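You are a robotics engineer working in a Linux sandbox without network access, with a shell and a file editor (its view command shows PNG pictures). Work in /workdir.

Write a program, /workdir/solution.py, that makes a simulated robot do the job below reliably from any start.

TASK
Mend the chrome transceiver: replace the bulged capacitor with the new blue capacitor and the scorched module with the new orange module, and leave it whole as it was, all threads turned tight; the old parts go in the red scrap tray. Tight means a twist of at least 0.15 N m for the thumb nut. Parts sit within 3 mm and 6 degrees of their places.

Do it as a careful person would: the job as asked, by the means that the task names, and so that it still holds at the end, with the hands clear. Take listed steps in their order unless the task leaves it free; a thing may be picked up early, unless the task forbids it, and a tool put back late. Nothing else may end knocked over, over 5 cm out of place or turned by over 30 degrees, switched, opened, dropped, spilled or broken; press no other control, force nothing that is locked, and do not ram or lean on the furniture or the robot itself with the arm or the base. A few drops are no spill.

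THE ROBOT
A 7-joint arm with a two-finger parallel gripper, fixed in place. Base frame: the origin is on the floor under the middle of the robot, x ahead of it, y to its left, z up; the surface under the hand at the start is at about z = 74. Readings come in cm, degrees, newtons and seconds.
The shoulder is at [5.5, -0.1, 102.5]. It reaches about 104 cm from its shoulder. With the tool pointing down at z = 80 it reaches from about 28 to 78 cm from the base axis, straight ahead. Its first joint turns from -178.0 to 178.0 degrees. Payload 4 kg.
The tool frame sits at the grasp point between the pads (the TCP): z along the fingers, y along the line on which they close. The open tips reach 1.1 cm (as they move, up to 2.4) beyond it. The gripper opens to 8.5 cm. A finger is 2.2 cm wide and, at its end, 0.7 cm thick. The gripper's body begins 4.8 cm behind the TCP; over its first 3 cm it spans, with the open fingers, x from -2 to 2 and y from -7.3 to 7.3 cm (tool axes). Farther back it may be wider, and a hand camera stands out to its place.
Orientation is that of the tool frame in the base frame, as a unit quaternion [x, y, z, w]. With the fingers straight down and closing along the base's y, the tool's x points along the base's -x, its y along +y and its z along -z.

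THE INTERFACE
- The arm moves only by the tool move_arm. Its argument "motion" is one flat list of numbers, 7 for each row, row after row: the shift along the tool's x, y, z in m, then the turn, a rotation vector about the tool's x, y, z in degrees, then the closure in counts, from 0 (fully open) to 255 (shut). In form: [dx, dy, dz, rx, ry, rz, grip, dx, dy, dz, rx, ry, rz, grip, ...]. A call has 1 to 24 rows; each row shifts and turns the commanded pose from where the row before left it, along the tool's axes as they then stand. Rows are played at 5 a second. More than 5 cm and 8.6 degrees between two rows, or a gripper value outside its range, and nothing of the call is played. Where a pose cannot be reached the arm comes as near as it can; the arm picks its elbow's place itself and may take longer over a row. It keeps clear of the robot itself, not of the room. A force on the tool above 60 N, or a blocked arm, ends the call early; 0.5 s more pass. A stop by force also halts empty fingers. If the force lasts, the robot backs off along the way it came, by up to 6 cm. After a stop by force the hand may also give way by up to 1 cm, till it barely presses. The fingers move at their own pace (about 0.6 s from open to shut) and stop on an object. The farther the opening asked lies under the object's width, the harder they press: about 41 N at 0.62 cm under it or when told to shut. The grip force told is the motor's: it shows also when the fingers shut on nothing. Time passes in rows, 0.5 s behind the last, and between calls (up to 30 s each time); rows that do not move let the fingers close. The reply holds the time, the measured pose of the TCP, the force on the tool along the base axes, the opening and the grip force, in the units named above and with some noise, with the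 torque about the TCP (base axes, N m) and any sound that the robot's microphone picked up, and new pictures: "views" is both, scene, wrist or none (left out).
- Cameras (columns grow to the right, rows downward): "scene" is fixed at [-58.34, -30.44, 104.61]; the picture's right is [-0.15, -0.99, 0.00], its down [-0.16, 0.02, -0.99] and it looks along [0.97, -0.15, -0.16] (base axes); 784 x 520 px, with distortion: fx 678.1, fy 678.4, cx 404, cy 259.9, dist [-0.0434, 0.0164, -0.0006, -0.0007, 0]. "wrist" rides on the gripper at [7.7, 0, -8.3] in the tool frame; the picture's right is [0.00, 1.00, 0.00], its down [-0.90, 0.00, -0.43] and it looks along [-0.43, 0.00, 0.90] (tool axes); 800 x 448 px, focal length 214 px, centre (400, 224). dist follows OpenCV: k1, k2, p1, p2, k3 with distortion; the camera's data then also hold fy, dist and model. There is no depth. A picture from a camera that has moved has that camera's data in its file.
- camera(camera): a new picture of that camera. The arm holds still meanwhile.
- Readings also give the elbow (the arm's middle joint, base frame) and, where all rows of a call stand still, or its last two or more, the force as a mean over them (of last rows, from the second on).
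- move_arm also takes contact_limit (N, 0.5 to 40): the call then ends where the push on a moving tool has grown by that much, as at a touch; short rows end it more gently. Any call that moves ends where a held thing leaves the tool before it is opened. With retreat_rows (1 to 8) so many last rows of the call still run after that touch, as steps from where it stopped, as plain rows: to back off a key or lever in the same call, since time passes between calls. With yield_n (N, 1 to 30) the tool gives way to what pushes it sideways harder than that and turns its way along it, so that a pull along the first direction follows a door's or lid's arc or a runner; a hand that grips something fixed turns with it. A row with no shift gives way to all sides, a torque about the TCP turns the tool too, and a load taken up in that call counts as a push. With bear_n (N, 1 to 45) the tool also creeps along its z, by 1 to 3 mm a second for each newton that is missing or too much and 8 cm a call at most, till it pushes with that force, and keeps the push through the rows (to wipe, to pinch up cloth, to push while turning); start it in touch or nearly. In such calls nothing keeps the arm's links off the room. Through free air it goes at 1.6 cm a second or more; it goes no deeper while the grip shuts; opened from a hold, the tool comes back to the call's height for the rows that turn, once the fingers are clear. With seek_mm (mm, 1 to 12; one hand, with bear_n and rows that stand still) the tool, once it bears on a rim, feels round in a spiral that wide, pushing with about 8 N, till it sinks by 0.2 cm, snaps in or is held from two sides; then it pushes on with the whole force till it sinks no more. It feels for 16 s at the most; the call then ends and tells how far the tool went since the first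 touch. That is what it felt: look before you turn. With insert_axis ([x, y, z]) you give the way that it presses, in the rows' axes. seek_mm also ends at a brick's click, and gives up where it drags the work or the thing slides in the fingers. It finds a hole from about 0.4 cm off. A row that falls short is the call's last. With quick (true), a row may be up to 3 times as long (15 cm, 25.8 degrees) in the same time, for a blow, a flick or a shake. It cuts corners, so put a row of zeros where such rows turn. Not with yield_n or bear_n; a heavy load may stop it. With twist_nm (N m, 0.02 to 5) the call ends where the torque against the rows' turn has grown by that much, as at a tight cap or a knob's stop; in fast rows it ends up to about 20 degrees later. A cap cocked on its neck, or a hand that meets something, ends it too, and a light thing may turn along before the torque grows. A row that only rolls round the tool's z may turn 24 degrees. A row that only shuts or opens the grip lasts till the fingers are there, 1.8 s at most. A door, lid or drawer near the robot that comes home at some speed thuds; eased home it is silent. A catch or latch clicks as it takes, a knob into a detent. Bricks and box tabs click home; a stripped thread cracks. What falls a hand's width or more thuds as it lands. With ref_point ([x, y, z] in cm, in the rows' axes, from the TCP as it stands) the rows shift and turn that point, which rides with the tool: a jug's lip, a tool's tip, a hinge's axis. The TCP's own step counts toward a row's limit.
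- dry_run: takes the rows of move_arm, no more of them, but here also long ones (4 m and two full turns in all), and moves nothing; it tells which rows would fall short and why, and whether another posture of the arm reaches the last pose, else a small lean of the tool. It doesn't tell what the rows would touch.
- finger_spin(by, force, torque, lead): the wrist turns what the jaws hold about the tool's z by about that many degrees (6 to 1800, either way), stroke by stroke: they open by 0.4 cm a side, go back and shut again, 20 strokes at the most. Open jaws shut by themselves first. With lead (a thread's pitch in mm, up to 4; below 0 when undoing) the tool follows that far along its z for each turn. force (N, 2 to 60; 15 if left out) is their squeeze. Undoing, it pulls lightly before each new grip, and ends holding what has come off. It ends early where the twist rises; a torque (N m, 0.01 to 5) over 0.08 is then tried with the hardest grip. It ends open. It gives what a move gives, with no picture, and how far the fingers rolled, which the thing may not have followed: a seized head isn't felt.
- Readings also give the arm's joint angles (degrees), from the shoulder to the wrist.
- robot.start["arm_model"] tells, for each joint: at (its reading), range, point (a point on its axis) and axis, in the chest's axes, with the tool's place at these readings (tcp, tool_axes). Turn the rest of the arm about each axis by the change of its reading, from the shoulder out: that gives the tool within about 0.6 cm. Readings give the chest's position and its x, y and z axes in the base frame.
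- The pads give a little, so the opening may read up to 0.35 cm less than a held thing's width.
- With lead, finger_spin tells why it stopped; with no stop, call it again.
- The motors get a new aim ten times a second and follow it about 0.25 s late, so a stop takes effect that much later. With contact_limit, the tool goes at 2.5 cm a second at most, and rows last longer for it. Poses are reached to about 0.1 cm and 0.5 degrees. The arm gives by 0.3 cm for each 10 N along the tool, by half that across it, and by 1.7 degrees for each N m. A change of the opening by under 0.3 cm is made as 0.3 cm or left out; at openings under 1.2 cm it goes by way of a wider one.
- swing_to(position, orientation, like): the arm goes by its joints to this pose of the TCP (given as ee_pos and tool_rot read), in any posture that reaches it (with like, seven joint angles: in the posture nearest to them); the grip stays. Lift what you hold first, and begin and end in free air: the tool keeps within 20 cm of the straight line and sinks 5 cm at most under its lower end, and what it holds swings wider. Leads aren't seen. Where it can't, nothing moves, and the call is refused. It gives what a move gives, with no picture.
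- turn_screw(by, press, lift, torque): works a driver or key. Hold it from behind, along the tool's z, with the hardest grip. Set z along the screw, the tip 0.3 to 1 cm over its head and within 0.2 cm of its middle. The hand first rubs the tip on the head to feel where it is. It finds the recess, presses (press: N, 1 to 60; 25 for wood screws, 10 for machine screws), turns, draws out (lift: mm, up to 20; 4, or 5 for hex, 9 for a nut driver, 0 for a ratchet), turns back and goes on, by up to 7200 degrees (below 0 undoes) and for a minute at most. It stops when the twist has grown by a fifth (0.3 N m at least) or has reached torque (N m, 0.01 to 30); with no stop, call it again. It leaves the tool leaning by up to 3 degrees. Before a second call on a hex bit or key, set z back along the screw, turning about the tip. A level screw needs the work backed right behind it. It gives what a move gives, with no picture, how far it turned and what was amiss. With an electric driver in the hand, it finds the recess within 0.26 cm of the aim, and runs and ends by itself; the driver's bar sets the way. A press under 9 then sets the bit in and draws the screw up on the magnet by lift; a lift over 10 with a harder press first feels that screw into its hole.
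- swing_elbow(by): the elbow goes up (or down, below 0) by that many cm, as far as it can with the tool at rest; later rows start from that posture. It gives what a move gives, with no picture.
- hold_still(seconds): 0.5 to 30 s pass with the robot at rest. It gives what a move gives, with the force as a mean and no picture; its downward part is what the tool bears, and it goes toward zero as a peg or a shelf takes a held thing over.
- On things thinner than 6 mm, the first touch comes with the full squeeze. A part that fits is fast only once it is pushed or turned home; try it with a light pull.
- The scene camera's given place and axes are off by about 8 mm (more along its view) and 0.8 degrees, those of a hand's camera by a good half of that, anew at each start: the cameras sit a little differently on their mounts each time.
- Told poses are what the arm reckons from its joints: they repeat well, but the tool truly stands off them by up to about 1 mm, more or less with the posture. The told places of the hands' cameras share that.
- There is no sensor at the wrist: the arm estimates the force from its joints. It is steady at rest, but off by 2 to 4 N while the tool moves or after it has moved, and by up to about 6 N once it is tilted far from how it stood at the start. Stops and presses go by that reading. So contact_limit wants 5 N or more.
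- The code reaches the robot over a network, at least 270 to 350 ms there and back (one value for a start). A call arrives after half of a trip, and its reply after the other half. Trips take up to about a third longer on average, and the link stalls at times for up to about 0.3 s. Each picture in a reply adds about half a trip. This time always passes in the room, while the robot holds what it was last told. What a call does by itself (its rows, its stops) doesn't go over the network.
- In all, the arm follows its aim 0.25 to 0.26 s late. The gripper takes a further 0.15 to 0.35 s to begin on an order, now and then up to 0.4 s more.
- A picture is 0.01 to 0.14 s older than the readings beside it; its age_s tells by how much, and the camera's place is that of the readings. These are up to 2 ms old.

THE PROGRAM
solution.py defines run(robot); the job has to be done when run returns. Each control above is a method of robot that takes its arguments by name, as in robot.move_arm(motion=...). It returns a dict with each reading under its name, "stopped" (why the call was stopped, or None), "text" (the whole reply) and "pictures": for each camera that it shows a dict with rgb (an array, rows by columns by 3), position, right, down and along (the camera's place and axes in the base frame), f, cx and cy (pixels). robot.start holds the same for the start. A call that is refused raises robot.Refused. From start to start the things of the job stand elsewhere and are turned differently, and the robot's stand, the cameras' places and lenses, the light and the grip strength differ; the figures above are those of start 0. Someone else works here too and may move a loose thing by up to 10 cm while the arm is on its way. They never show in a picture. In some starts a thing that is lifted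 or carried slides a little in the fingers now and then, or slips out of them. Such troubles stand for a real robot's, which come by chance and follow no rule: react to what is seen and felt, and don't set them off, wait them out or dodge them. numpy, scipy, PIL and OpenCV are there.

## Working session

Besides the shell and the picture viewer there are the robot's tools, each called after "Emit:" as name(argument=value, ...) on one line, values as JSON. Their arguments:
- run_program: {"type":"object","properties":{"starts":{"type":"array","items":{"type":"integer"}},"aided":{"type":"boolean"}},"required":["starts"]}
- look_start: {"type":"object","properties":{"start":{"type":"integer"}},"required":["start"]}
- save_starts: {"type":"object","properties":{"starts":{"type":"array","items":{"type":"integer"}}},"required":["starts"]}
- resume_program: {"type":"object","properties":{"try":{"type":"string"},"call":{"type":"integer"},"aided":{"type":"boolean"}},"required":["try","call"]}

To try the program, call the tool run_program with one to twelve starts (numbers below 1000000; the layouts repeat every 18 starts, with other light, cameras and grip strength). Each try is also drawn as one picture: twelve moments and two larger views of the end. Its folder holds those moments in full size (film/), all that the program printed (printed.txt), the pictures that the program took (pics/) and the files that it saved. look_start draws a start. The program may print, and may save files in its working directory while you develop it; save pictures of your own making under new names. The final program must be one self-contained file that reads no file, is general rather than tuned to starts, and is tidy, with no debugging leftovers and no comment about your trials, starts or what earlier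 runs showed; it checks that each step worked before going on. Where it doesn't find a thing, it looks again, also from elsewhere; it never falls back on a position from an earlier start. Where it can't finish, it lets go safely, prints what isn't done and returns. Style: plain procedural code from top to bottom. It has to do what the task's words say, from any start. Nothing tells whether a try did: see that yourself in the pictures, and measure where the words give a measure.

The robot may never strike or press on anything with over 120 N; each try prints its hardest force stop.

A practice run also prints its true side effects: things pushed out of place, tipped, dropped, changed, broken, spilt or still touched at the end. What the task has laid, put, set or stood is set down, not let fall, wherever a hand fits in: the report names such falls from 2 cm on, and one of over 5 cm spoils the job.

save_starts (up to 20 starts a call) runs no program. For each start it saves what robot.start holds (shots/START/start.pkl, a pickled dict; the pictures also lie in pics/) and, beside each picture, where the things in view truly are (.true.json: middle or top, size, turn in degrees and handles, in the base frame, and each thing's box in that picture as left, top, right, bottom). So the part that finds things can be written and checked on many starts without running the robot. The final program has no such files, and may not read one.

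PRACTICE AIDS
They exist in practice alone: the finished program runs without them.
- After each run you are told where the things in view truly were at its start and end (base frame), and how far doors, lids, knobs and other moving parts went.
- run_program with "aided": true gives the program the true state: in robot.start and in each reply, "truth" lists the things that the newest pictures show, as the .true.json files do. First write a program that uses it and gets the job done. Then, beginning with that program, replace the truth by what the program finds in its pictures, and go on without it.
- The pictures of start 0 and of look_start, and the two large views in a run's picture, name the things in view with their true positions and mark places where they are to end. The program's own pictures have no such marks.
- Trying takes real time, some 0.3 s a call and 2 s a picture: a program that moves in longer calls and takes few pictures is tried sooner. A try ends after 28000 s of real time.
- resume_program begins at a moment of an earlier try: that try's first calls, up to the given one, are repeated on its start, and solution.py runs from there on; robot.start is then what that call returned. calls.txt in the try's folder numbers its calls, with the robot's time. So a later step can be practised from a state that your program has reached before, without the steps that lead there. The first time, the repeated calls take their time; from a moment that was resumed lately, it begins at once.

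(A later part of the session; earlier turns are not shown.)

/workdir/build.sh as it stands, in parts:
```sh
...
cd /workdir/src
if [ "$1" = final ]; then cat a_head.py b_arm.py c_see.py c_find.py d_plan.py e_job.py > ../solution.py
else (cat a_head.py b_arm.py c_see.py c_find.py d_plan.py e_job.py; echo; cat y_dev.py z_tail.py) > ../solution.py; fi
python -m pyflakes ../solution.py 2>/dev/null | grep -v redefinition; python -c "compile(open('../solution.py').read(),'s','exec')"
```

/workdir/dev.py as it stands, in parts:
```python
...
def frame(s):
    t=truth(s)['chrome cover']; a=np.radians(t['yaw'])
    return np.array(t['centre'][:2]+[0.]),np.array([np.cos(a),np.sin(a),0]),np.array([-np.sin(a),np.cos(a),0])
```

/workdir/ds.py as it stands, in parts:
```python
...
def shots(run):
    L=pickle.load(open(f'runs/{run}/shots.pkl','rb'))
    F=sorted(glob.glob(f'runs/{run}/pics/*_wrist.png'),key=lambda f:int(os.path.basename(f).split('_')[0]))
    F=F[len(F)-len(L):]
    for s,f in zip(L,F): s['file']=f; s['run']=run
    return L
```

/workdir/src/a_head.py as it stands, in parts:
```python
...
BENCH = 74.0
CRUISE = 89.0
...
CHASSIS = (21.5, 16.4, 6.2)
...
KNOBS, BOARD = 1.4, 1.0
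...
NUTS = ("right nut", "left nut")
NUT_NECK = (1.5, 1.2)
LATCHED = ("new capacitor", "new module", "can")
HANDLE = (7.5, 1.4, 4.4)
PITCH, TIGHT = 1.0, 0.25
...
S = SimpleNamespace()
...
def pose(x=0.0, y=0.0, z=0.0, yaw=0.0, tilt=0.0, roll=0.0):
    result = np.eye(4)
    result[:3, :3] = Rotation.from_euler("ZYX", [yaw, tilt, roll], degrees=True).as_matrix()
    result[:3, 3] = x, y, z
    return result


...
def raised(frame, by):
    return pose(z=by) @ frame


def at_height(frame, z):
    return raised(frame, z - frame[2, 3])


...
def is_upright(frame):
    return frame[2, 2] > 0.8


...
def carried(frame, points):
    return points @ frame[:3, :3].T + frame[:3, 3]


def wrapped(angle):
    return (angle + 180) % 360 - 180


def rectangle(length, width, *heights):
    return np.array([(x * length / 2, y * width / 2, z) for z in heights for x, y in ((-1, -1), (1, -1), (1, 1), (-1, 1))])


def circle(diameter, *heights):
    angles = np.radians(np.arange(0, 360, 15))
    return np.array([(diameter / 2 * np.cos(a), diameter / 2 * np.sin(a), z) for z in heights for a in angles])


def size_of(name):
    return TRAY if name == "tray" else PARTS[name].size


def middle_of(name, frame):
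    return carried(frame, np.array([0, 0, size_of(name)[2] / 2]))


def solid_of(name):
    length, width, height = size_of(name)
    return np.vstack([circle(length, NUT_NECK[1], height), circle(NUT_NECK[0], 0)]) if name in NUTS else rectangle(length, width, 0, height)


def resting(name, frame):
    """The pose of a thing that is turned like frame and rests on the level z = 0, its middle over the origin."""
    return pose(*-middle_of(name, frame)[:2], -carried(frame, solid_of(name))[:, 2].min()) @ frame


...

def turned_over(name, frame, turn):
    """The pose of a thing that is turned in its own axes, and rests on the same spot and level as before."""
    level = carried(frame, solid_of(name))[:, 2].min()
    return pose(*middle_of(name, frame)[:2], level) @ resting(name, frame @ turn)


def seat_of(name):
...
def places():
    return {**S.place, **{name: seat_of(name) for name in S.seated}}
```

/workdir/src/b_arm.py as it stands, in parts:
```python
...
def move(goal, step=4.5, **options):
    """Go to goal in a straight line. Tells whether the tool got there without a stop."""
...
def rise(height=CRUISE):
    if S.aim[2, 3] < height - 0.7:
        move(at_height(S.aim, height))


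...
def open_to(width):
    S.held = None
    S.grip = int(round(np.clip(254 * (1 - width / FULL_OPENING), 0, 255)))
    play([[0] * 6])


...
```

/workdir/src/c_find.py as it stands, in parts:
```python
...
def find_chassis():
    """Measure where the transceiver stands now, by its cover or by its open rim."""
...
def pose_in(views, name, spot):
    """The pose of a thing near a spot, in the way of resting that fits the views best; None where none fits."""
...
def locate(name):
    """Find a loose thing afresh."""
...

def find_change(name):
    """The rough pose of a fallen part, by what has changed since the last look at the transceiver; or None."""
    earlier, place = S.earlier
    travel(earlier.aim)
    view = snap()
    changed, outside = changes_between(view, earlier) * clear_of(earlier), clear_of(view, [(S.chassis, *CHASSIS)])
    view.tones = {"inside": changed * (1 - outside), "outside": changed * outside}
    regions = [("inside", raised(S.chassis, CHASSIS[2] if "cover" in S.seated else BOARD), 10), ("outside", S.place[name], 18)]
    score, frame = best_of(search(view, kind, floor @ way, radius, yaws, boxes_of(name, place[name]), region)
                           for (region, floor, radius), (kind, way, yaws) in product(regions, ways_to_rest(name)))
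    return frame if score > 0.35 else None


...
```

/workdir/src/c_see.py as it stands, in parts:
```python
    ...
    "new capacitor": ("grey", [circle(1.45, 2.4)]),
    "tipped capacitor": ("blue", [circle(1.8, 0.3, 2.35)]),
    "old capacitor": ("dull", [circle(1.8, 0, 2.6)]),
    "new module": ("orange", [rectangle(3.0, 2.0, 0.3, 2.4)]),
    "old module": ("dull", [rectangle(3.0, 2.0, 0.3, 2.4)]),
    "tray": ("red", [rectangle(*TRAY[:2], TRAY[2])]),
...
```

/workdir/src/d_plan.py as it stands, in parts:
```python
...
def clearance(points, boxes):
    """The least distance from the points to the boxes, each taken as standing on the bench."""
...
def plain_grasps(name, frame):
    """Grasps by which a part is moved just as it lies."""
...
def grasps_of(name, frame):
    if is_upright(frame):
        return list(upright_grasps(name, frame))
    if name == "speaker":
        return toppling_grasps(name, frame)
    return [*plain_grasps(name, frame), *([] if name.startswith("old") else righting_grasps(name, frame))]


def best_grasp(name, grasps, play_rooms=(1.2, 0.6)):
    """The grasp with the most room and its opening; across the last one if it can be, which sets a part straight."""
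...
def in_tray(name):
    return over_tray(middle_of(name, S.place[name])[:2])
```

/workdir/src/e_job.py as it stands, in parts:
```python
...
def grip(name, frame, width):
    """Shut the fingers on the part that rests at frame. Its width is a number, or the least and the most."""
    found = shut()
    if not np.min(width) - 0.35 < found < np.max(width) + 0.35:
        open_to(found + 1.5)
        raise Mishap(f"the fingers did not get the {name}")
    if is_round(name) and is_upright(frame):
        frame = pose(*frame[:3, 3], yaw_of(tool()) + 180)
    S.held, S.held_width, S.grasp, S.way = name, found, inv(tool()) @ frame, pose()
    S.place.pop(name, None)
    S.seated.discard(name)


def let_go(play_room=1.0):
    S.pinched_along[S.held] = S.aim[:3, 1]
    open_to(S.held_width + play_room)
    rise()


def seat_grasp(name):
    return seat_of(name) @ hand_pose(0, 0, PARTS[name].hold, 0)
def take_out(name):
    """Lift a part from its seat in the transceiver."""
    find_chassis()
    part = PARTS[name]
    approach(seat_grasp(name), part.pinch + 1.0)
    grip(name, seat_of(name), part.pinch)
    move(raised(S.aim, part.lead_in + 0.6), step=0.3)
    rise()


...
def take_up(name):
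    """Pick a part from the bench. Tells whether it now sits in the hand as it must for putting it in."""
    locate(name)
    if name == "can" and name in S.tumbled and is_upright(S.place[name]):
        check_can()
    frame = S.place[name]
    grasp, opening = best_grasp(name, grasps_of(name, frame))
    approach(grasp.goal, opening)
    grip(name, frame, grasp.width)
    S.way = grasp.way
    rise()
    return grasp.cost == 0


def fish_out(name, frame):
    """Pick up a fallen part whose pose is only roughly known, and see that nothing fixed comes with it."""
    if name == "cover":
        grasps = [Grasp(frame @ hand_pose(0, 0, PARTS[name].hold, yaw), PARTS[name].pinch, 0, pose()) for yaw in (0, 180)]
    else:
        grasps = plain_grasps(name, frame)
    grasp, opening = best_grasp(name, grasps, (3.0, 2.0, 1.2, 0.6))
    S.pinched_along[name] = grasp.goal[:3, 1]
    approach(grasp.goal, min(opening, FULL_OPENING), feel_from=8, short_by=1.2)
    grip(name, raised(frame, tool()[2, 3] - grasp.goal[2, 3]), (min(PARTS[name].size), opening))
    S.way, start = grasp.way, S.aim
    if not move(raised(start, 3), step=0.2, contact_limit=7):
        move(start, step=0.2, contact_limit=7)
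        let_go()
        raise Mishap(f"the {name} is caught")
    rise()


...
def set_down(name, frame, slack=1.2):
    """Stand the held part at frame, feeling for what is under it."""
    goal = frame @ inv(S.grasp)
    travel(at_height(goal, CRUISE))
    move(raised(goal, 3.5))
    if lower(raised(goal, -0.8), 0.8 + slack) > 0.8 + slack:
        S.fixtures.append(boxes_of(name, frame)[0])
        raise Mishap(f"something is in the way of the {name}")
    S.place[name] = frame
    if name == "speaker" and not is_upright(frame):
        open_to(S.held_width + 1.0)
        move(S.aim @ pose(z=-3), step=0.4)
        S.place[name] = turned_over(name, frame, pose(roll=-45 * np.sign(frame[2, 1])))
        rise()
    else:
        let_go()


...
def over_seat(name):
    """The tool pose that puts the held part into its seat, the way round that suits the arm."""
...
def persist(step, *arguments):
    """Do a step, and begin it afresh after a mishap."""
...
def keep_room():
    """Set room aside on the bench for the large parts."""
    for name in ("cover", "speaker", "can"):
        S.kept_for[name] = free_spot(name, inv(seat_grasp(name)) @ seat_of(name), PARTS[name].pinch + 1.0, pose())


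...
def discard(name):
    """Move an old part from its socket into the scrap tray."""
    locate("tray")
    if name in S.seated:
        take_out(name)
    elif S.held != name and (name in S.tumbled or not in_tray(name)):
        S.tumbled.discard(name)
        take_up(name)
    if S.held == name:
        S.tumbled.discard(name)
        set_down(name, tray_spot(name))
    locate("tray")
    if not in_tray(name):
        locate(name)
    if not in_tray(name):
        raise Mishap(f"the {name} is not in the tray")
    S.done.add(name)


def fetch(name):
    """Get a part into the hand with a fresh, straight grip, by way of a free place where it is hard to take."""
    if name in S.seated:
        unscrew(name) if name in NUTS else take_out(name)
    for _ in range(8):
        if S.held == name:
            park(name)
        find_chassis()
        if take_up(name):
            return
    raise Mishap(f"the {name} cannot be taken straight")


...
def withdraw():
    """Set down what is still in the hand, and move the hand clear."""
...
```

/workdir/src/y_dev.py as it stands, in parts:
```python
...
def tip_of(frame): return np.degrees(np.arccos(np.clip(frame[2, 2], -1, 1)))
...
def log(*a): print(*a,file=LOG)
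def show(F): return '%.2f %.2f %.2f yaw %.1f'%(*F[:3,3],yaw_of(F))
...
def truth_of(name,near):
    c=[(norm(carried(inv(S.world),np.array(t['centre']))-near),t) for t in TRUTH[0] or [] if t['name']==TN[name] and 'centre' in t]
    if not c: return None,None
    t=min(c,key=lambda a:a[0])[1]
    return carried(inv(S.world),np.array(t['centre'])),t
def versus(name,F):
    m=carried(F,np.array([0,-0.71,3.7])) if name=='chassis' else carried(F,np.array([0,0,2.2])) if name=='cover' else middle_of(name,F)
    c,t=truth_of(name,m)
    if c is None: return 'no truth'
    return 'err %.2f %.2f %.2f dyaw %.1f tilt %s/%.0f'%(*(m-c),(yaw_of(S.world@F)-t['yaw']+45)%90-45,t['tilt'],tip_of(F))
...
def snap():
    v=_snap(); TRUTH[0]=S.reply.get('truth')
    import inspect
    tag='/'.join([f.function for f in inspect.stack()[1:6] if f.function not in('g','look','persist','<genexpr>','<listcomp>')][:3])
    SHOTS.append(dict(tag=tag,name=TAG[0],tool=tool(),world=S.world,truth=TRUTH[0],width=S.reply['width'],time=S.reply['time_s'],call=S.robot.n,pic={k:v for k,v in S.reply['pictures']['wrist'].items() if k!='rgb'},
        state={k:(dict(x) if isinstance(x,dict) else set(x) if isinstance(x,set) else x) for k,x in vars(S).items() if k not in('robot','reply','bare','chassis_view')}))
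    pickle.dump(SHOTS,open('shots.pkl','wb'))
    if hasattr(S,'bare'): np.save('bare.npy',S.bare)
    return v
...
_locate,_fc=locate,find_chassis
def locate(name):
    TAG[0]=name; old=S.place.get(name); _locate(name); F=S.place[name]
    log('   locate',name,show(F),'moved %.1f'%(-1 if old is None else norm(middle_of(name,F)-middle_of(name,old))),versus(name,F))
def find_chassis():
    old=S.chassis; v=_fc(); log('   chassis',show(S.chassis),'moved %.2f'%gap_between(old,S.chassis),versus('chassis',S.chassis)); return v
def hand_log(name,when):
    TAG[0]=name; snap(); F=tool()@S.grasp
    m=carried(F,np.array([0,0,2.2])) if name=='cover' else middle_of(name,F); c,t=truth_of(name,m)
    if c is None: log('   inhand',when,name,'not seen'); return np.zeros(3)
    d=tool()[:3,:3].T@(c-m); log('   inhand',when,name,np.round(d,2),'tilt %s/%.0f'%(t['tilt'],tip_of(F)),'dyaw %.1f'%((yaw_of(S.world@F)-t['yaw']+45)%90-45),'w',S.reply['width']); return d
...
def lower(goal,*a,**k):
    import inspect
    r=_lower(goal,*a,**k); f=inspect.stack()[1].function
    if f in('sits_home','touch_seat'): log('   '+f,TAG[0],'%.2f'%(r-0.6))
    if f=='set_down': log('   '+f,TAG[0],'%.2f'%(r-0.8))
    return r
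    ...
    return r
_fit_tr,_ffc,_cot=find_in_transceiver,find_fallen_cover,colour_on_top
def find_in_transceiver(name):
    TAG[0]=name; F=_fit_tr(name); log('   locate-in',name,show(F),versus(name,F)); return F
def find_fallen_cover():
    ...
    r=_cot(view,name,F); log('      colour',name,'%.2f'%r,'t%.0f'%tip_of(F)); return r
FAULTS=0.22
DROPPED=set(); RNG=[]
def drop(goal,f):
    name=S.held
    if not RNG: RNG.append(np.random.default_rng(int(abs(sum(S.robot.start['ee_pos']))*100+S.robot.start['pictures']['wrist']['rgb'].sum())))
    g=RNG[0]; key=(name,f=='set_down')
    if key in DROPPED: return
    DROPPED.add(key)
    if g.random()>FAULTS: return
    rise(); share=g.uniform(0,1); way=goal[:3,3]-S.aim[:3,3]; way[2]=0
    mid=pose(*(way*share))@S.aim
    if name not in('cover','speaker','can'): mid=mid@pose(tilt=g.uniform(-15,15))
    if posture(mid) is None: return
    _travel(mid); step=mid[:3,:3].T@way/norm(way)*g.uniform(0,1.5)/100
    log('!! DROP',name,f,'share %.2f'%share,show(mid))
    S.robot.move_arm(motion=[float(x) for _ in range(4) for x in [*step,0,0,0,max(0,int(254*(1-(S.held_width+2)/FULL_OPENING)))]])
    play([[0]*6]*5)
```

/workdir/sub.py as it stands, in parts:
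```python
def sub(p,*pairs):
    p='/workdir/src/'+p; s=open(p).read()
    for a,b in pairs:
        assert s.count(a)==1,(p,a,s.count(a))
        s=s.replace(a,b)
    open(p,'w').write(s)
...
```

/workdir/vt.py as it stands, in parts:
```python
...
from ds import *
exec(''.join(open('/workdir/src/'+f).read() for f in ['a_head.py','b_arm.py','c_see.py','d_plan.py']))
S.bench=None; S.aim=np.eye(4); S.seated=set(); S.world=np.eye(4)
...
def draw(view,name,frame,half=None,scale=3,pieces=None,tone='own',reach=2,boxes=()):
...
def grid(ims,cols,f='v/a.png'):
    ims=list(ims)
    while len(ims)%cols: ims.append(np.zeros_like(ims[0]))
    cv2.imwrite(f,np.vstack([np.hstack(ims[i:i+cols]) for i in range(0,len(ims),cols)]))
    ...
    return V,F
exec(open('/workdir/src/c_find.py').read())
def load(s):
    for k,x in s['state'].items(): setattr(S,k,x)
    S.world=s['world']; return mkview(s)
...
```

```bash
cd /workdir && python - <<'EOF'
from sub import *
sub('a_head.py',('''def wrapped(angle):
    return (angle + 180) % 360 - 180


''',''),
('''def turned_over(name, frame, turn):
    """The pose of a thing that is turned in its own axes, and rests on the same spot and level as before."""
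    level = carried(frame, solid_of(name))[:, 2].min()
    return pose(*middle_of(name, frame)[:2], level) @ resting(name, frame @ turn)
''','''def turned_over(name, frame, turn):
    """The pose of a thing that is turned in its own axes, with its body on the same spot and level as before."""
    body = np.array([0, 0, (size_of(name)[2] + PINS * name.startswith("new")) / 2])
    way = resting(name, frame @ turn)
    return pose(*(carried(frame, body) - carried(way, body))[:2], carried(frame, solid_of(name))[:, 2].min()) @ way
'''),
('NUT_NECK = (1.5, 1.2)\n','NUT_NECK = (1.5, 1.2)\nPINS = 0.3\n'))
sub('c_see.py',('circle(1.8, 0.3, 2.35)','circle(1.8, PINS, 2.35)'),('"orange", [rectangle(3.0, 2.0, 0.3, 2.4)]','"orange", [rectangle(3.0, 2.0, PINS, 2.4)]'),('"dull", [rectangle(3.0, 2.0, 0.3, 2.4)]','"dull", [rectangle(3.0, 2.0, PINS, 2.4)]'))
sub('c_find.py',('''    regions = [("inside", raised(S.chassis, CHASSIS[2] if "cover" in S.seated else BOARD), 10), ("outside", S.place[name], 18)]
''','''    regions = [("inside", raised(S.chassis, CHASSIS[2] if "cover" in S.seated else BOARD), 10),
               ("outside", pose(*S.place[name][:2, 3], BENCH), 18)]
'''))
sub('e_job.py',
('open_to(found + 1.5)','open_to(found + 1.0)'),
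('''    if name == "speaker" and not is_upright(frame):
        open_to(S.held_width + 1.0)
        move(S.aim @ pose(z=-3), step=0.4)
        S.place[name] = turned_over(name, frame, pose(roll=-45 * np.sign(frame[2, 1])))
        rise()
    else:
        let_go()
''','''    let_go()
'''),
('''def let_go(play_room=1.0):
    S.pinched_along[S.held] = S.aim[:3, 1]
    open_to(S.held_width + play_room)
''','''def let_go(play_room=1.0):
    """Open the fingers and go up; a finger that lies under the part is drawn out first."""
    S.pinched_along[S.held] = S.aim[:3, 1]
    open_to(S.held_width + play_room)
    if abs(S.aim[2, 1]) > 0.5:
        move(S.aim @ pose(z=-3), step=0.4)
'''),
('''        move(start, step=0.2, contact_limit=7)
        let_go()
''','''        move(start, step=0.2, contact_limit=7)
        S.place[name] = frame
        let_go()
'''),
('''    locate("tray")
    if name in S.seated:
        take_out(name)
    elif S.held != name and (name in S.tumbled or not in_tray(name)):
        S.tumbled.discard(name)
        take_up(name)
    if S.held == name:
        S.tumbled.discard(name)
''','''    locate("tray")
    fell, S.tumbled = name in S.tumbled, S.tumbled - {name}
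    if name in S.seated:
        take_out(name)
    elif S.held != name and (fell or not in_tray(name)):
        take_up(name)
    if S.held == name:
'''),
('''        find_chassis()
        if take_up(name):''','''        if take_up(name):'''),
('''as it must for putting it in."""
    locate(name)''','''as it must for putting it in."""
    find_chassis()
    locate(name)'''))
sub('y_dev.py',('_fit_tr,_ffc,_cot=find_in_transceiver,','_fit_tr,_ffc,_cot=find_change,'),
('''def find_in_transceiver(name):
    TAG[0]=name; F=_fit_tr(name); log('   locate-in',name,show(F),versus(name,F)); return F''','''def find_change(name):
    TAG[0]=name; F=_fit_tr(name); log('   locate-in',name,*(['none'] if F is None else [show(F),versus(name,F)])); return F
_rem=remember
def remember(name,F):
    old=S.place.get(name); _rem(name,F); F=S.place[name]
    log('   locate',name,show(F),'moved %.1f'%(-1 if old is None else norm(middle_of(name,F)-middle_of(name,old))),versus(name,F))'''),
('''    TAG[0]=name; old=S.place.get(name); _locate(name); F=S.place[name]
    log('   locate',name,show(F),'moved %.1f'%(-1 if old is None else norm(middle_of(name,F)-middle_of(name,old))),versus(name,F))
''','''    TAG[0]=name; _locate(name)
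'''),
("'bare','chassis_view')","'bare','earlier')"),
("if f in('sits_home','touch_seat')","if f in('feel_top','touch_seat')"),
('FAULTS=0.22','FAULTS=0.0'),
('''    rise(); share=g.uniform(0,1)''','''    fall(name,goal,f,g)
def fall(name,goal,f,g):
    rise(); share=g.uniform(0,1)'''),
('''*g.uniform(0,1.5)/100''','''*g.uniform(0,1.2)*g.integers(2)/100'''))
open('src/y_dev.py','a').write('''
SCENARIO=None
def scenario():
    persist(find_transceiver); persist(survey); keep_room(); persist(stand_up,"new capacitor")
    for name in (*NUTS,"cover","speaker","can"): persist(lay_aside,name)
    g=np.random.default_rng(int(S.robot.start['pictures']['wrist']['rgb'].sum()))
    for name in SCENARIO:
        try:
            if name.startswith('old'):
                persist(take_out,name); goal=at_height(S.place['tray']@pose(yaw=0)@inv(S.grasp),CRUISE); goal[:3,:3]=S.aim[:3,:3]
            else:
                persist(fetch,name); goal=at_height(over_seat(name),CRUISE)
            try: fall(name,goal,'test',g)
            except Mishap: pass
            if name.startswith('old'): persist(discard,name)
            else: persist(fetch,name); hand_log(name,'again'); persist(park,name)
            log('!! RESULT',name,'ok')
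        except Stuck as e:
            log('!! RESULT',name,'FAILED',e); print('FAILED',name); S.fallen=None
            if S.held: withdraw()
            S.place.pop(name,None); S.gone=getattr(S,'gone',[])+[name]
if SCENARIO:
    mend=scenario
    import builtins
    def print(*a,**k):
        if a[0] in('sim','FAILED') or 'Error' in str(a[0]): builtins.print(*a,**k)
''')
open('vt.py','a').write('def wrapped(angle): return (angle + 180) % 360 - 180\n')
EOF
sed -i "s/^SCENARIO=.*/SCENARIO=['speaker','old capacitor','can','old module','new module','right nut','new capacitor']/" src/y_dev.py; ./build.sh
python t9.py -v 025_start{3,8,15} 026_start20 | grep -E "module" | cut -c1-200
cat > t14.py <<'EOF'
from vt import *
import vt,re
exec(open('/workdir/src/e_job.py').read())
ims=[]
for r,name in [(5,'can'),(12,'speaker'),(14,'speaker'),(21,'speaker'),(25,'speaker'),(17,'old module'),(20,'new module'),(22,'old capacitor'),(26,'old module')]:
    r='026_start%d'%r; n=0
    for l in open(f'runs/{r}/log.txt'):
        m=re.match(r' *(\d+) +([\d.]+) ',l)
        if m: n=int(m.group(1))
        if l.startswith('!! DROP '+name): break
    L=shots(r); a=[s for s in L if s['call']<n and s['tag'].startswith('find_chassis')][-1]
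    B=[s for s in L if s['call']>n and s['tag'].startswith(('find_in','find_chassis'))]
    S.bare=np.load(f'runs/{r}/bare.npy'); S.pinched_along={}
    if B:
        b=B[0]; va=load(a); S.earlier=va,places(); vb=load(b); vt.travel=lambda g:None; vt.snap=lambda:vb
        t0=time.process_time(); F=find_change(name); T,t=truth_of(b['truth'],name)
        if F is None: print(r,name,'none')
        else:
            print(r,name,'change',middle_of(name,F)-carried(inv(S.world),np.array(t['centre'])),'tilt',t['tilt'],round(tip_of(F)),'%.0fs'%(time.process_time()-t0),end=' ')
            try: g,o=best_grasp(name,plain_grasps(name,F),(3,2,1.2,.6)); print(show(g.goal),'%.1f %.1f'%(g.width,o),'%.0fs'%(time.process_time()-t0))
            except Mishap as e: print(e)
            vb.tones={}; ims.append(draw(vb,'tipped speaker' if name=='speaker' else name,F,half=60,scale=2,pieces=[rectangle(*size_of(name)[:2],0,size_of(name)[2])]))
    M=[s for s in L if s['call']>n and s['tag'].startswith('measure')][:2]
    va,vb=load(M[0]),load(M[1]); T,t=truth_of(M[0]['truth'],name); c=carried(inv(S.world),np.array(t['centre']))
    if clearance(c[None],[(S.chassis,*CHASSIS)])>0:
        F=pose_in([va,vb],name,c[:2])
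        print('   measure',None if F is None else (middle_of(name,F)-c,round(tip_of(F)),F[:3,2]),end=' ')
        if F is not None:
            try: g,o=best_grasp(name,grasps_of(name,F)); print(show(g.goal),'%.2f'%g.cost)
            except Mishap as e: print(e)
            if name=='speaker': ims.append(draw(va,'tipped speaker',F,half=60,scale=2))
grid(ims,6)
EOF
python t14.py
```

```text
025_start3 25 new module ok [-0.04 -0.04  0.  ] 0 0 col 0.00 ['new modu/t0 0.92+0.78', 'new modu/t90 0.76+0.61', 'new modu/t90 0.92+0.50'] 1.9s
025_start8 25 new module ok [-0.08  0.01  0.  ] 0 0 col 0.00 ['new modu/t0 0.91+0.59', 'new modu/t90 0.75+0.37', 'new modu/t90 0.92+0.54'] 2.1s
025_start15 25 new module ok [-0.11  0.04 -0.  ] 0 0 col 0.00 ['new modu/t0 0.91+0.78', 'new modu/t90 0.76+0.60', 'new modu/t90 0.92+0.68'] 2.2s
026_start20 25 new module ok [-0.1 -0.  -0. ] 0 0 col 0.00 ['new modu/t0 0.93+0.88'] 1.3s
026_start20 292 old module NONE 0.65 ['old modu/t0 0.53+0.42', 'old modu/t90 0.64+0.43', 'old modu/t90 0.82+0.41']
026_start20 348 new module BAD [-0.05  0.02 -0.  ] 180 0 col 1.00 ['new modu/t0 0.93+0.89'] 1.3s
026_start20 366 new module ok [-0.07 -0.05 -0.  ] 90 90  ['new modu/t0 0.79+0.63', 'new modu/t90 0.92+0.93'] 1.6s
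026_start20 402 new module BAD [-0.25  0.18 -0.  ] 90 90  ['new modu/t0 0.78+0.71', 'new modu/t90 0.92+0.88'] 1.6s
026_start20 412 new module BAD [-0.18  0.22 -0.  ] 90 90  ['new modu/t0 0.76+0.64', 'new modu/t90 0.91+0.88'] 1.6s
026_start20 429 new module BAD [-0.23  0.15 -0.  ] 90 90  ['new modu/t0 0.77+0.64', 'new modu/t90 0.91+1.00'] 1.7s
026_start5 can change [-0.06  0.54 -0.05] tilt 90 90 2s 2.99 -3.16 79.98 yaw -162.04 3.1 3.7 6s
026_start12 speaker change [-0.4  -0.16 -1.35] tilt 90 0 1s the hand has no room to take the speaker
026_start14 speaker change [-0.55 -0.27  0.  ] tilt 90 90 1s -7.07 -0.76 80.05 yaw -89.94 1.7 4.7 2s
026_start21 speaker change [ 0.53 -2.75  0.  ] tilt 90 90 1s -10.55 -12.38 79.28 yaw -72.00 1.7 4.7 2s
   measure None 026_start25 speaker change [-0.8   1.81 -0.  ] tilt 90 90 1s -13.34 -4.57 79.05 yaw -90.00 1.7 2.3 2s
   measure (array([-0.07, -0.03, -0.  ]), 90, array([0.87, 0.49, 0.  ])) -12.61 -6.41 79.05 yaw -60.45 0.22
   measure None 026_start20 new module change [-1.19 -0.17 -0.5 ] tilt 90 90 2s -17.52 -10.88 76.65 yaw -90.00 2.4 5.4 2s
   measure (array([-0.08,  0.04, -0.  ]), 90, array([0.04, 1.  , 0.  ])) -16.35 -9.42 76.89 yaw -92.54 0.39
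026_start22 old capacitor change [-0.94  0.49 -0.4 ] tilt 149 90 1s 23.90 -4.07 76.65 yaw -108.00 2.7 3.9 1s
   measure (array([ 0.2 , -0.27, -0.4 ]), 90, array([-0.29,  0.96,  0.  ])) 24.73 -3.97 76.88 yaw -73.05 1.12
026_start26 old module change [ 0.4   0.19 -0.9 ] tilt 90 90 2s the hand has no room to take the old module
   measure (array([-0.22, -0.22, -0.  ]), 90, array([0.5 , 0.86, 0.  ])) 14.22 4.98 77.95 yaw -120.30 0.92
```

View /workdir/v/a.png

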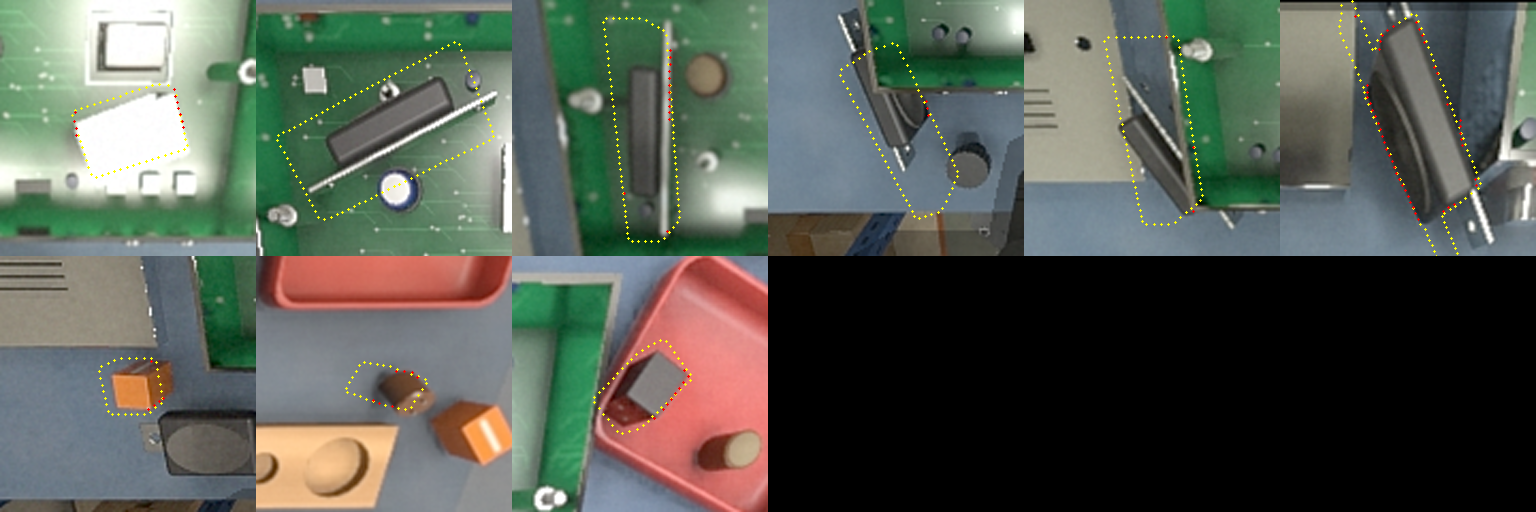

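```bash
cd /workdir; ls; wc -l src/*; cat build.sh
```

```text
b0.py
b1.py
build.sh
dev.py
ds.py
ev.py
exp.py
ins.py
lg.sh
lib.py
log.txt
mont.py
pics
plantest.py
runs
seg.sh
shots
solution.py
src
src_017
src_025
start0
sub.py
t1.py
t10.py
t11.py
t12.py
t13.py
t14.py
t2.py
t3.py
t4.py
t5.py
t6.py
t7.py
t8.py
t9.py
v
vt.py
  165 src/a_head.py
  144 src/b_arm.py
  273 src/c_find.py
  261 src/c_see.py
  198 src/d_plan.py
  349 src/e_job.py
  122 src/y_dev.py
   33 src/z_tail.py
 1545 total
#!/bin/bash
cd /workdir/src
if [ "$1" = final ]; then cat a_head.py b_arm.py c_see.py c_find.py d_plan.py e_job.py > ../solution.py
else (cat a_head.py b_arm.py c_see.py c_find.py d_plan.py e_job.py; echo; cat y_dev.py z_tail.py) > ../solution.py; fi
python -m pyflakes ../solution.py 2>/dev/null | grep -v redefinition; python -c "compile(open('../solution.py').read(),'s','exec')"
```

```bash
cd /workdir/src; cat a_head.py b_arm.py
```

```text
"""Mend the chrome transceiver: open it, change the capacitor and the module, and close it again.

Lengths are in cm and angles in degrees. Poses are 4 x 4 matrices in the work frame, which is laid
on the transceiver once it is found: x to the right, y away from the robot, z up from the floor.
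A thing's own frame sits in the middle of its foot, and the fingers close along its y.
"""
from collections import namedtuple
from itertools import product
from types import SimpleNamespace

import cv2
import numpy as np
from numpy.linalg import inv, norm
from scipy.spatial.transform import Rotation

BENCH = 74.0
CRUISE = 89.0
UPPER_ARM, FOREARM, WRIST_TO_TCP = 42.1, 31.4, 30.95
FULL_STRETCH = 72.8
FULL_OPENING = 8.51
FINGERTIP = 2.4

CHASSIS = (21.5, 16.4, 6.2)
OPEN_CHASSIS = (21.0, 16.0, 6.0)
KNOBS, BOARD = 1.4, 1.0
TRAY = (12.0, 8.5, 2.2)
TRAY_FLOOR = 0.4
BLOCK = (10.0, 5.1, 1.3)
BENCH_TINT = np.array([0.77, 1.0, 1.2])
MAP_CORNER, MAP_CELL, MAP_SHAPE = np.array([-44.0, -28.0]), 0.5, (88, 176)
SURVEY_SPOTS = ((22, -2), (0, -6), (-22, -2))
LOOKOUT = ((-37, -27), (42, 6))
BEHIND, BEHIND_SLOPE = 11.5, 0.3

# size: length, width, height. pinch: width between the pads. hold: height of the TCP over the foot.
# seat: x, y, height of the foot and turn in the chassis. lead_in: the highest that a miss can end over
# the seat. rests: a part that stops lower than this over its seat has found it.
Part = namedtuple("Part", "size pinch hold seat lead_in rests")
PARTS = {
    "right nut": Part((2.7, 2.7, 2.5), 2.7, 3.2, (8.8, 0, 6.2, 90), 1.2, 0.8),
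    "left nut": Part((2.7, 2.7, 2.5), 2.7, 3.2, (-8.8, 0, 6.2, 90), 1.2, 0.8),
    "cover": Part((21.5, 16.4, 1.4), 1.4, 5.1, (0, 0, 4.8, 180), 1.4, 0.25),
    "speaker": Part((10.2, 4.4, 1.7), 4.4, 2.6, (-4.1, 1.23, 3.8, 90), 1.2, 0.25),
    "can": Part((4.9, 4.1, 3.1), 4.1, 3.8, (4.0, 1.23, 1.0, 180), 2.4, 0.9),
    "old capacitor": Part((1.8, 1.8, 2.7), 1.8, 3.8, (-4.1, 1.23, 1.0, 180), 0.6, 0.9),
    "new capacitor": Part((1.8, 1.8, 2.4), 1.8, 3.7, (-4.1, 1.23, 1.0, 180), 0.6, 0.9),
    "old module": Part((3.0, 2.0, 2.4), 2.0, 3.5, (4.0, 1.23, 1.0, 180), 0.8, 0.9),
    "new module": Part((3.0, 2.0, 2.4), 2.0, 3.5, (4.0, 1.23, 1.0, 180), 0.8, 0.9),
}
NUTS = ("right nut", "left nut")
NUT_NECK = (1.5, 1.2)
PINS = 0.3
LATCHED = ("new capacitor", "new module", "can")
HANDLE = (7.5, 1.4, 4.4)
PITCH, TIGHT = 1.0, 0.25
SLIDE = 0.3
AIMS = ((0, 0), (0.2, 0), (-0.2, 0))

# goal: pose of the tool. width: between the pads. way: how the part is to rest when it is set down.
Grasp = namedtuple("Grasp", "goal width cost way")

S = SimpleNamespace()


class Mishap(Exception):
    """A step went wrong in a way that a fresh attempt may mend."""


class Stuck(Exception):
    """The job cannot be carried on."""


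# ---------------------------------------------------------------- geometry

def pose(x=0.0, y=0.0, z=0.0, yaw=0.0, tilt=0.0, roll=0.0):
    result = np.eye(4)
    result[:3, :3] = Rotation.from_euler("ZYX", [yaw, tilt, roll], degrees=True).as_matrix()
    result[:3, 3] = x, y, z
    return result


def hand_pose(x, y, z, yaw, tilt=0.0):
    """The tool pointing down, its camera on the side that yaw names; tilt swings the fingers that way."""
    return pose(x, y, z, yaw) @ np.diag([1.0, -1.0, -1.0, 1.0]) @ pose(tilt=tilt)


def raised(frame, by):
    return pose(z=by) @ frame


def at_height(frame, z):
    return raised(frame, z - frame[2, 3])


def yaw_of(frame):
    x, y = (frame[1, 1], -frame[0, 1]) if abs(frame[2, 1]) < 0.7 else frame[:2, 0]
    return np.degrees(np.arctan2(y, x))


def is_upright(frame):
    return frame[2, 2] > 0.8


def is_lying(frame):
    return abs(frame[2, 2]) <= 0.8


def turn_between(first, second):
    return Rotation.from_matrix(first[:3, :3].T @ second[:3, :3]).as_rotvec(degrees=True)


def gap_between(first, second):
    return norm(first[:2, 3] - second[:2, 3])


def carried(frame, points):
    return points @ frame[:3, :3].T + frame[:3, 3]


def rectangle(length, width, *heights):
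    return np.array([(x * length / 2, y * width / 2, z) for z in heights for x, y in ((-1, -1), (1, -1), (1, 1), (-1, 1))])


def circle(diameter, *heights):
    angles = np.radians(np.arange(0, 360, 15))
    return np.array([(diameter / 2 * np.cos(a), diameter / 2 * np.sin(a), z) for z in heights for a in angles])


def size_of(name):
    return TRAY if name == "tray" else PARTS[name].size


def middle_of(name, frame):
    return carried(frame, np.array([0, 0, size_of(name)[2] / 2]))


def solid_of(name):
    length, width, height = size_of(name)
    return np.vstack([circle(length, NUT_NECK[1], height), circle(NUT_NECK[0], 0)]) if name in NUTS else rectangle(length, width, 0, height)


def resting(name, frame):
    """The pose of a thing that is turned like frame and rests on the level z = 0, its middle over the origin."""
    return pose(*-middle_of(name, frame)[:2], -carried(frame, solid_of(name))[:, 2].min()) @ frame


def is_round(name):
    return size_of(name)[0] == size_of(name)[1]


def turned_over(name, frame, turn):
    """The pose of a thing that is turned in its own axes, with its body on the same spot and level as before."""
    body = np.array([0, 0, (size_of(name)[2] + PINS * name.startswith("new")) / 2])
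    way = resting(name, frame @ turn)
    return pose(*(carried(frame, body) - carried(way, body))[:2], carried(frame, solid_of(name))[:, 2].min()) @ way


def seat_of(name):
    return S.chassis @ pose(*PARTS[name].seat)


def places():
    return {**S.place, **{name: seat_of(name) for name in S.seated}}


# ---------------------------------------------------------------- the arm

def posture(goal, stretch=71.3):
    """Joint angles that reach goal with the elbow up, or None where that comes close to a limit."""
    goal = S.world @ goal
    wrist = goal[:3, 3] - WRIST_TO_TCP * goal[:3, 2] - S.shoulder
    span = norm(wrist)
    if not 29 < span < stretch:
        return None
    heading = np.degrees(np.arctan2(wrist[1], wrist[0]))
    elbow = np.arccos((span ** 2 - UPPER_ARM ** 2 - FOREARM ** 2) / (2 * UPPER_ARM * FOREARM))
    lift = np.arccos(wrist[2] / span) - np.arctan2(FOREARM * np.sin(elbow), UPPER_ARM + FOREARM * np.cos(elbow))
    lift, elbow = np.degrees([lift, elbow])
    rest = inv(pose(yaw=heading, tilt=lift + elbow)) @ goal @ pose(yaw=180)
    roll, bend, spin = Rotation.from_matrix(rest[:3, :3]).as_euler("ZYZ", degrees=True)
    if abs(roll) > 110 or not 12 < bend < 110 or abs(spin) > 150:
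        return None
    return [heading, lift, 0.0, elbow, -roll, bend, -spin]


def tool():
    """The measured pose of the TCP."""
    result = pose(*S.reply["ee_pos"])
    result[:3, :3] = Rotation.from_quat(S.reply["tool_rot"]).as_matrix()
    return inv(S.world) @ result


def note(reply):
    """Keep a reply, and notice a part that has left the fingers."""
    S.reply = reply
    S.snapped = S.snapped or "snap" in reply["text"]
    if S.held and reply["width"] < S.held_width - 0.6:
        name = S.fallen = S.held
        S.held, S.aim = None, tool()
        S.tumbled.add(name)
        S.place[name] = pose(*S.aim[:2, 3], BENCH, yaw_of(S.aim @ S.grasp))
        raise Mishap(f"the {name} slipped out of the fingers")
    return reply


def play(rows, **options):
    return note(S.robot.move_arm(motion=[float(value) for row in rows for value in [*row, S.grip]], **options))


def move(goal, step=4.5, **options):
    """Go to goal in a straight line. Tells whether the tool got there without a stop."""
    start = S.aim
    turn, shift = turn_between(start, goal), goal[:3, 3] - start[:3, 3]
    count = int(max(1, np.ceil(norm(shift) / step), np.ceil(norm(turn) / 8)))
    rows = []
    for index in range(count):
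        axes = start[:3, :3] @ Rotation.from_rotvec(turn * index / count, degrees=True).as_matrix()
        rows.append([*(axes.T @ shift / count / 100), *(turn / count)])
    for first in range(0, count, 24):
        reply = play(rows[first:first + 24], **options)
        if "out of reach" in reply["text"]:
            S.aim = tool()
            raise Mishap("a place was out of reach")
        if reply["stopped"]:
            done = (tool()[:3, 3] - start[:3, 3]) @ shift / max(shift @ shift, 1e-9)
            S.aim = pose(*(shift * (done - 1))) @ goal
            if not options:
                S.aim = tool()
                raise Mishap("the arm met something on its way")
            return False
    off = tool()[:3, 3] - goal[:3, 3]
    S.aim = pose(*off) @ goal if norm(off) > 0.25 else goal
    return True


def rest(**options):
    return play([[0] * 6] * 2, **options)


def rise(height=CRUISE):
    if S.aim[2, 3] < height - 0.7:
        move(at_height(S.aim, height))


def swing(goal):
    """Go to goal by the joints. Tells whether the arm found a way."""
    joints, target = posture(goal, FULL_STRETCH), S.world @ goal
    if joints is None:
        return False
    try:
        note(S.robot.swing_to(position=target[:3, 3].tolist(), like=[float(angle) for angle in joints],
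                              orientation=Rotation.from_matrix(target[:3, :3]).as_quat().tolist()))
    except S.robot.Refused:
        return False
    S.aim = goal
    if S.reply["stopped"] or norm(tool()[:3, 3] - goal[:3, 3]) > 1:
        S.aim = tool()
        raise Mishap("the arm met something on its way")
    return True


def travel(goal):
    """Go up, and across to goal, which has to be in free air; in stages where one swing won't do."""
    rise()
    if swing(goal):
        return
    for spot in np.linspace(S.aim[:2, 3], goal[:2, 3], 3):
        swing(hand_pose(*spot, CRUISE + 4, 90))
    if not swing(goal):
        raise Mishap("a place was out of reach")


def lower(goal, expected, step=0.2):
    """Go down to goal or to a touch; a touch more than expected over goal is felt twice. Gives the height left."""
    before = None
    for _ in range(5):
        arrived = move(goal, step=step, contact_limit=6)
        left = tool()[2, 3] - goal[2, 3]
        if arrived and left > 0.25:
            continue
        if arrived:
            return 0.0
        if left <= expected or (before is not None and abs(left - before) < 0.15):
            break
        before = left
        move(raised(S.aim, 0.5))
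    return left


def feel_in(force):
    """Bear on the held part and feel round for its seat, then ease off. Tells whether it found a hold."""
    reply = play([[0] * 6] * 3, bear_n=force, seek_mm=3)
    if not reply["stopped"]:
        play([[0] * 6] * 4, bear_n=4)
    S.aim = tool()
    return "sank" in reply["text"]


def open_to(width):
    S.held = None
    S.grip = int(round(np.clip(254 * (1 - width / FULL_OPENING), 0, 255)))
    play([[0] * 6])


def shut():
    S.grip = 255
    return play([[0] * 6])["width"]
```

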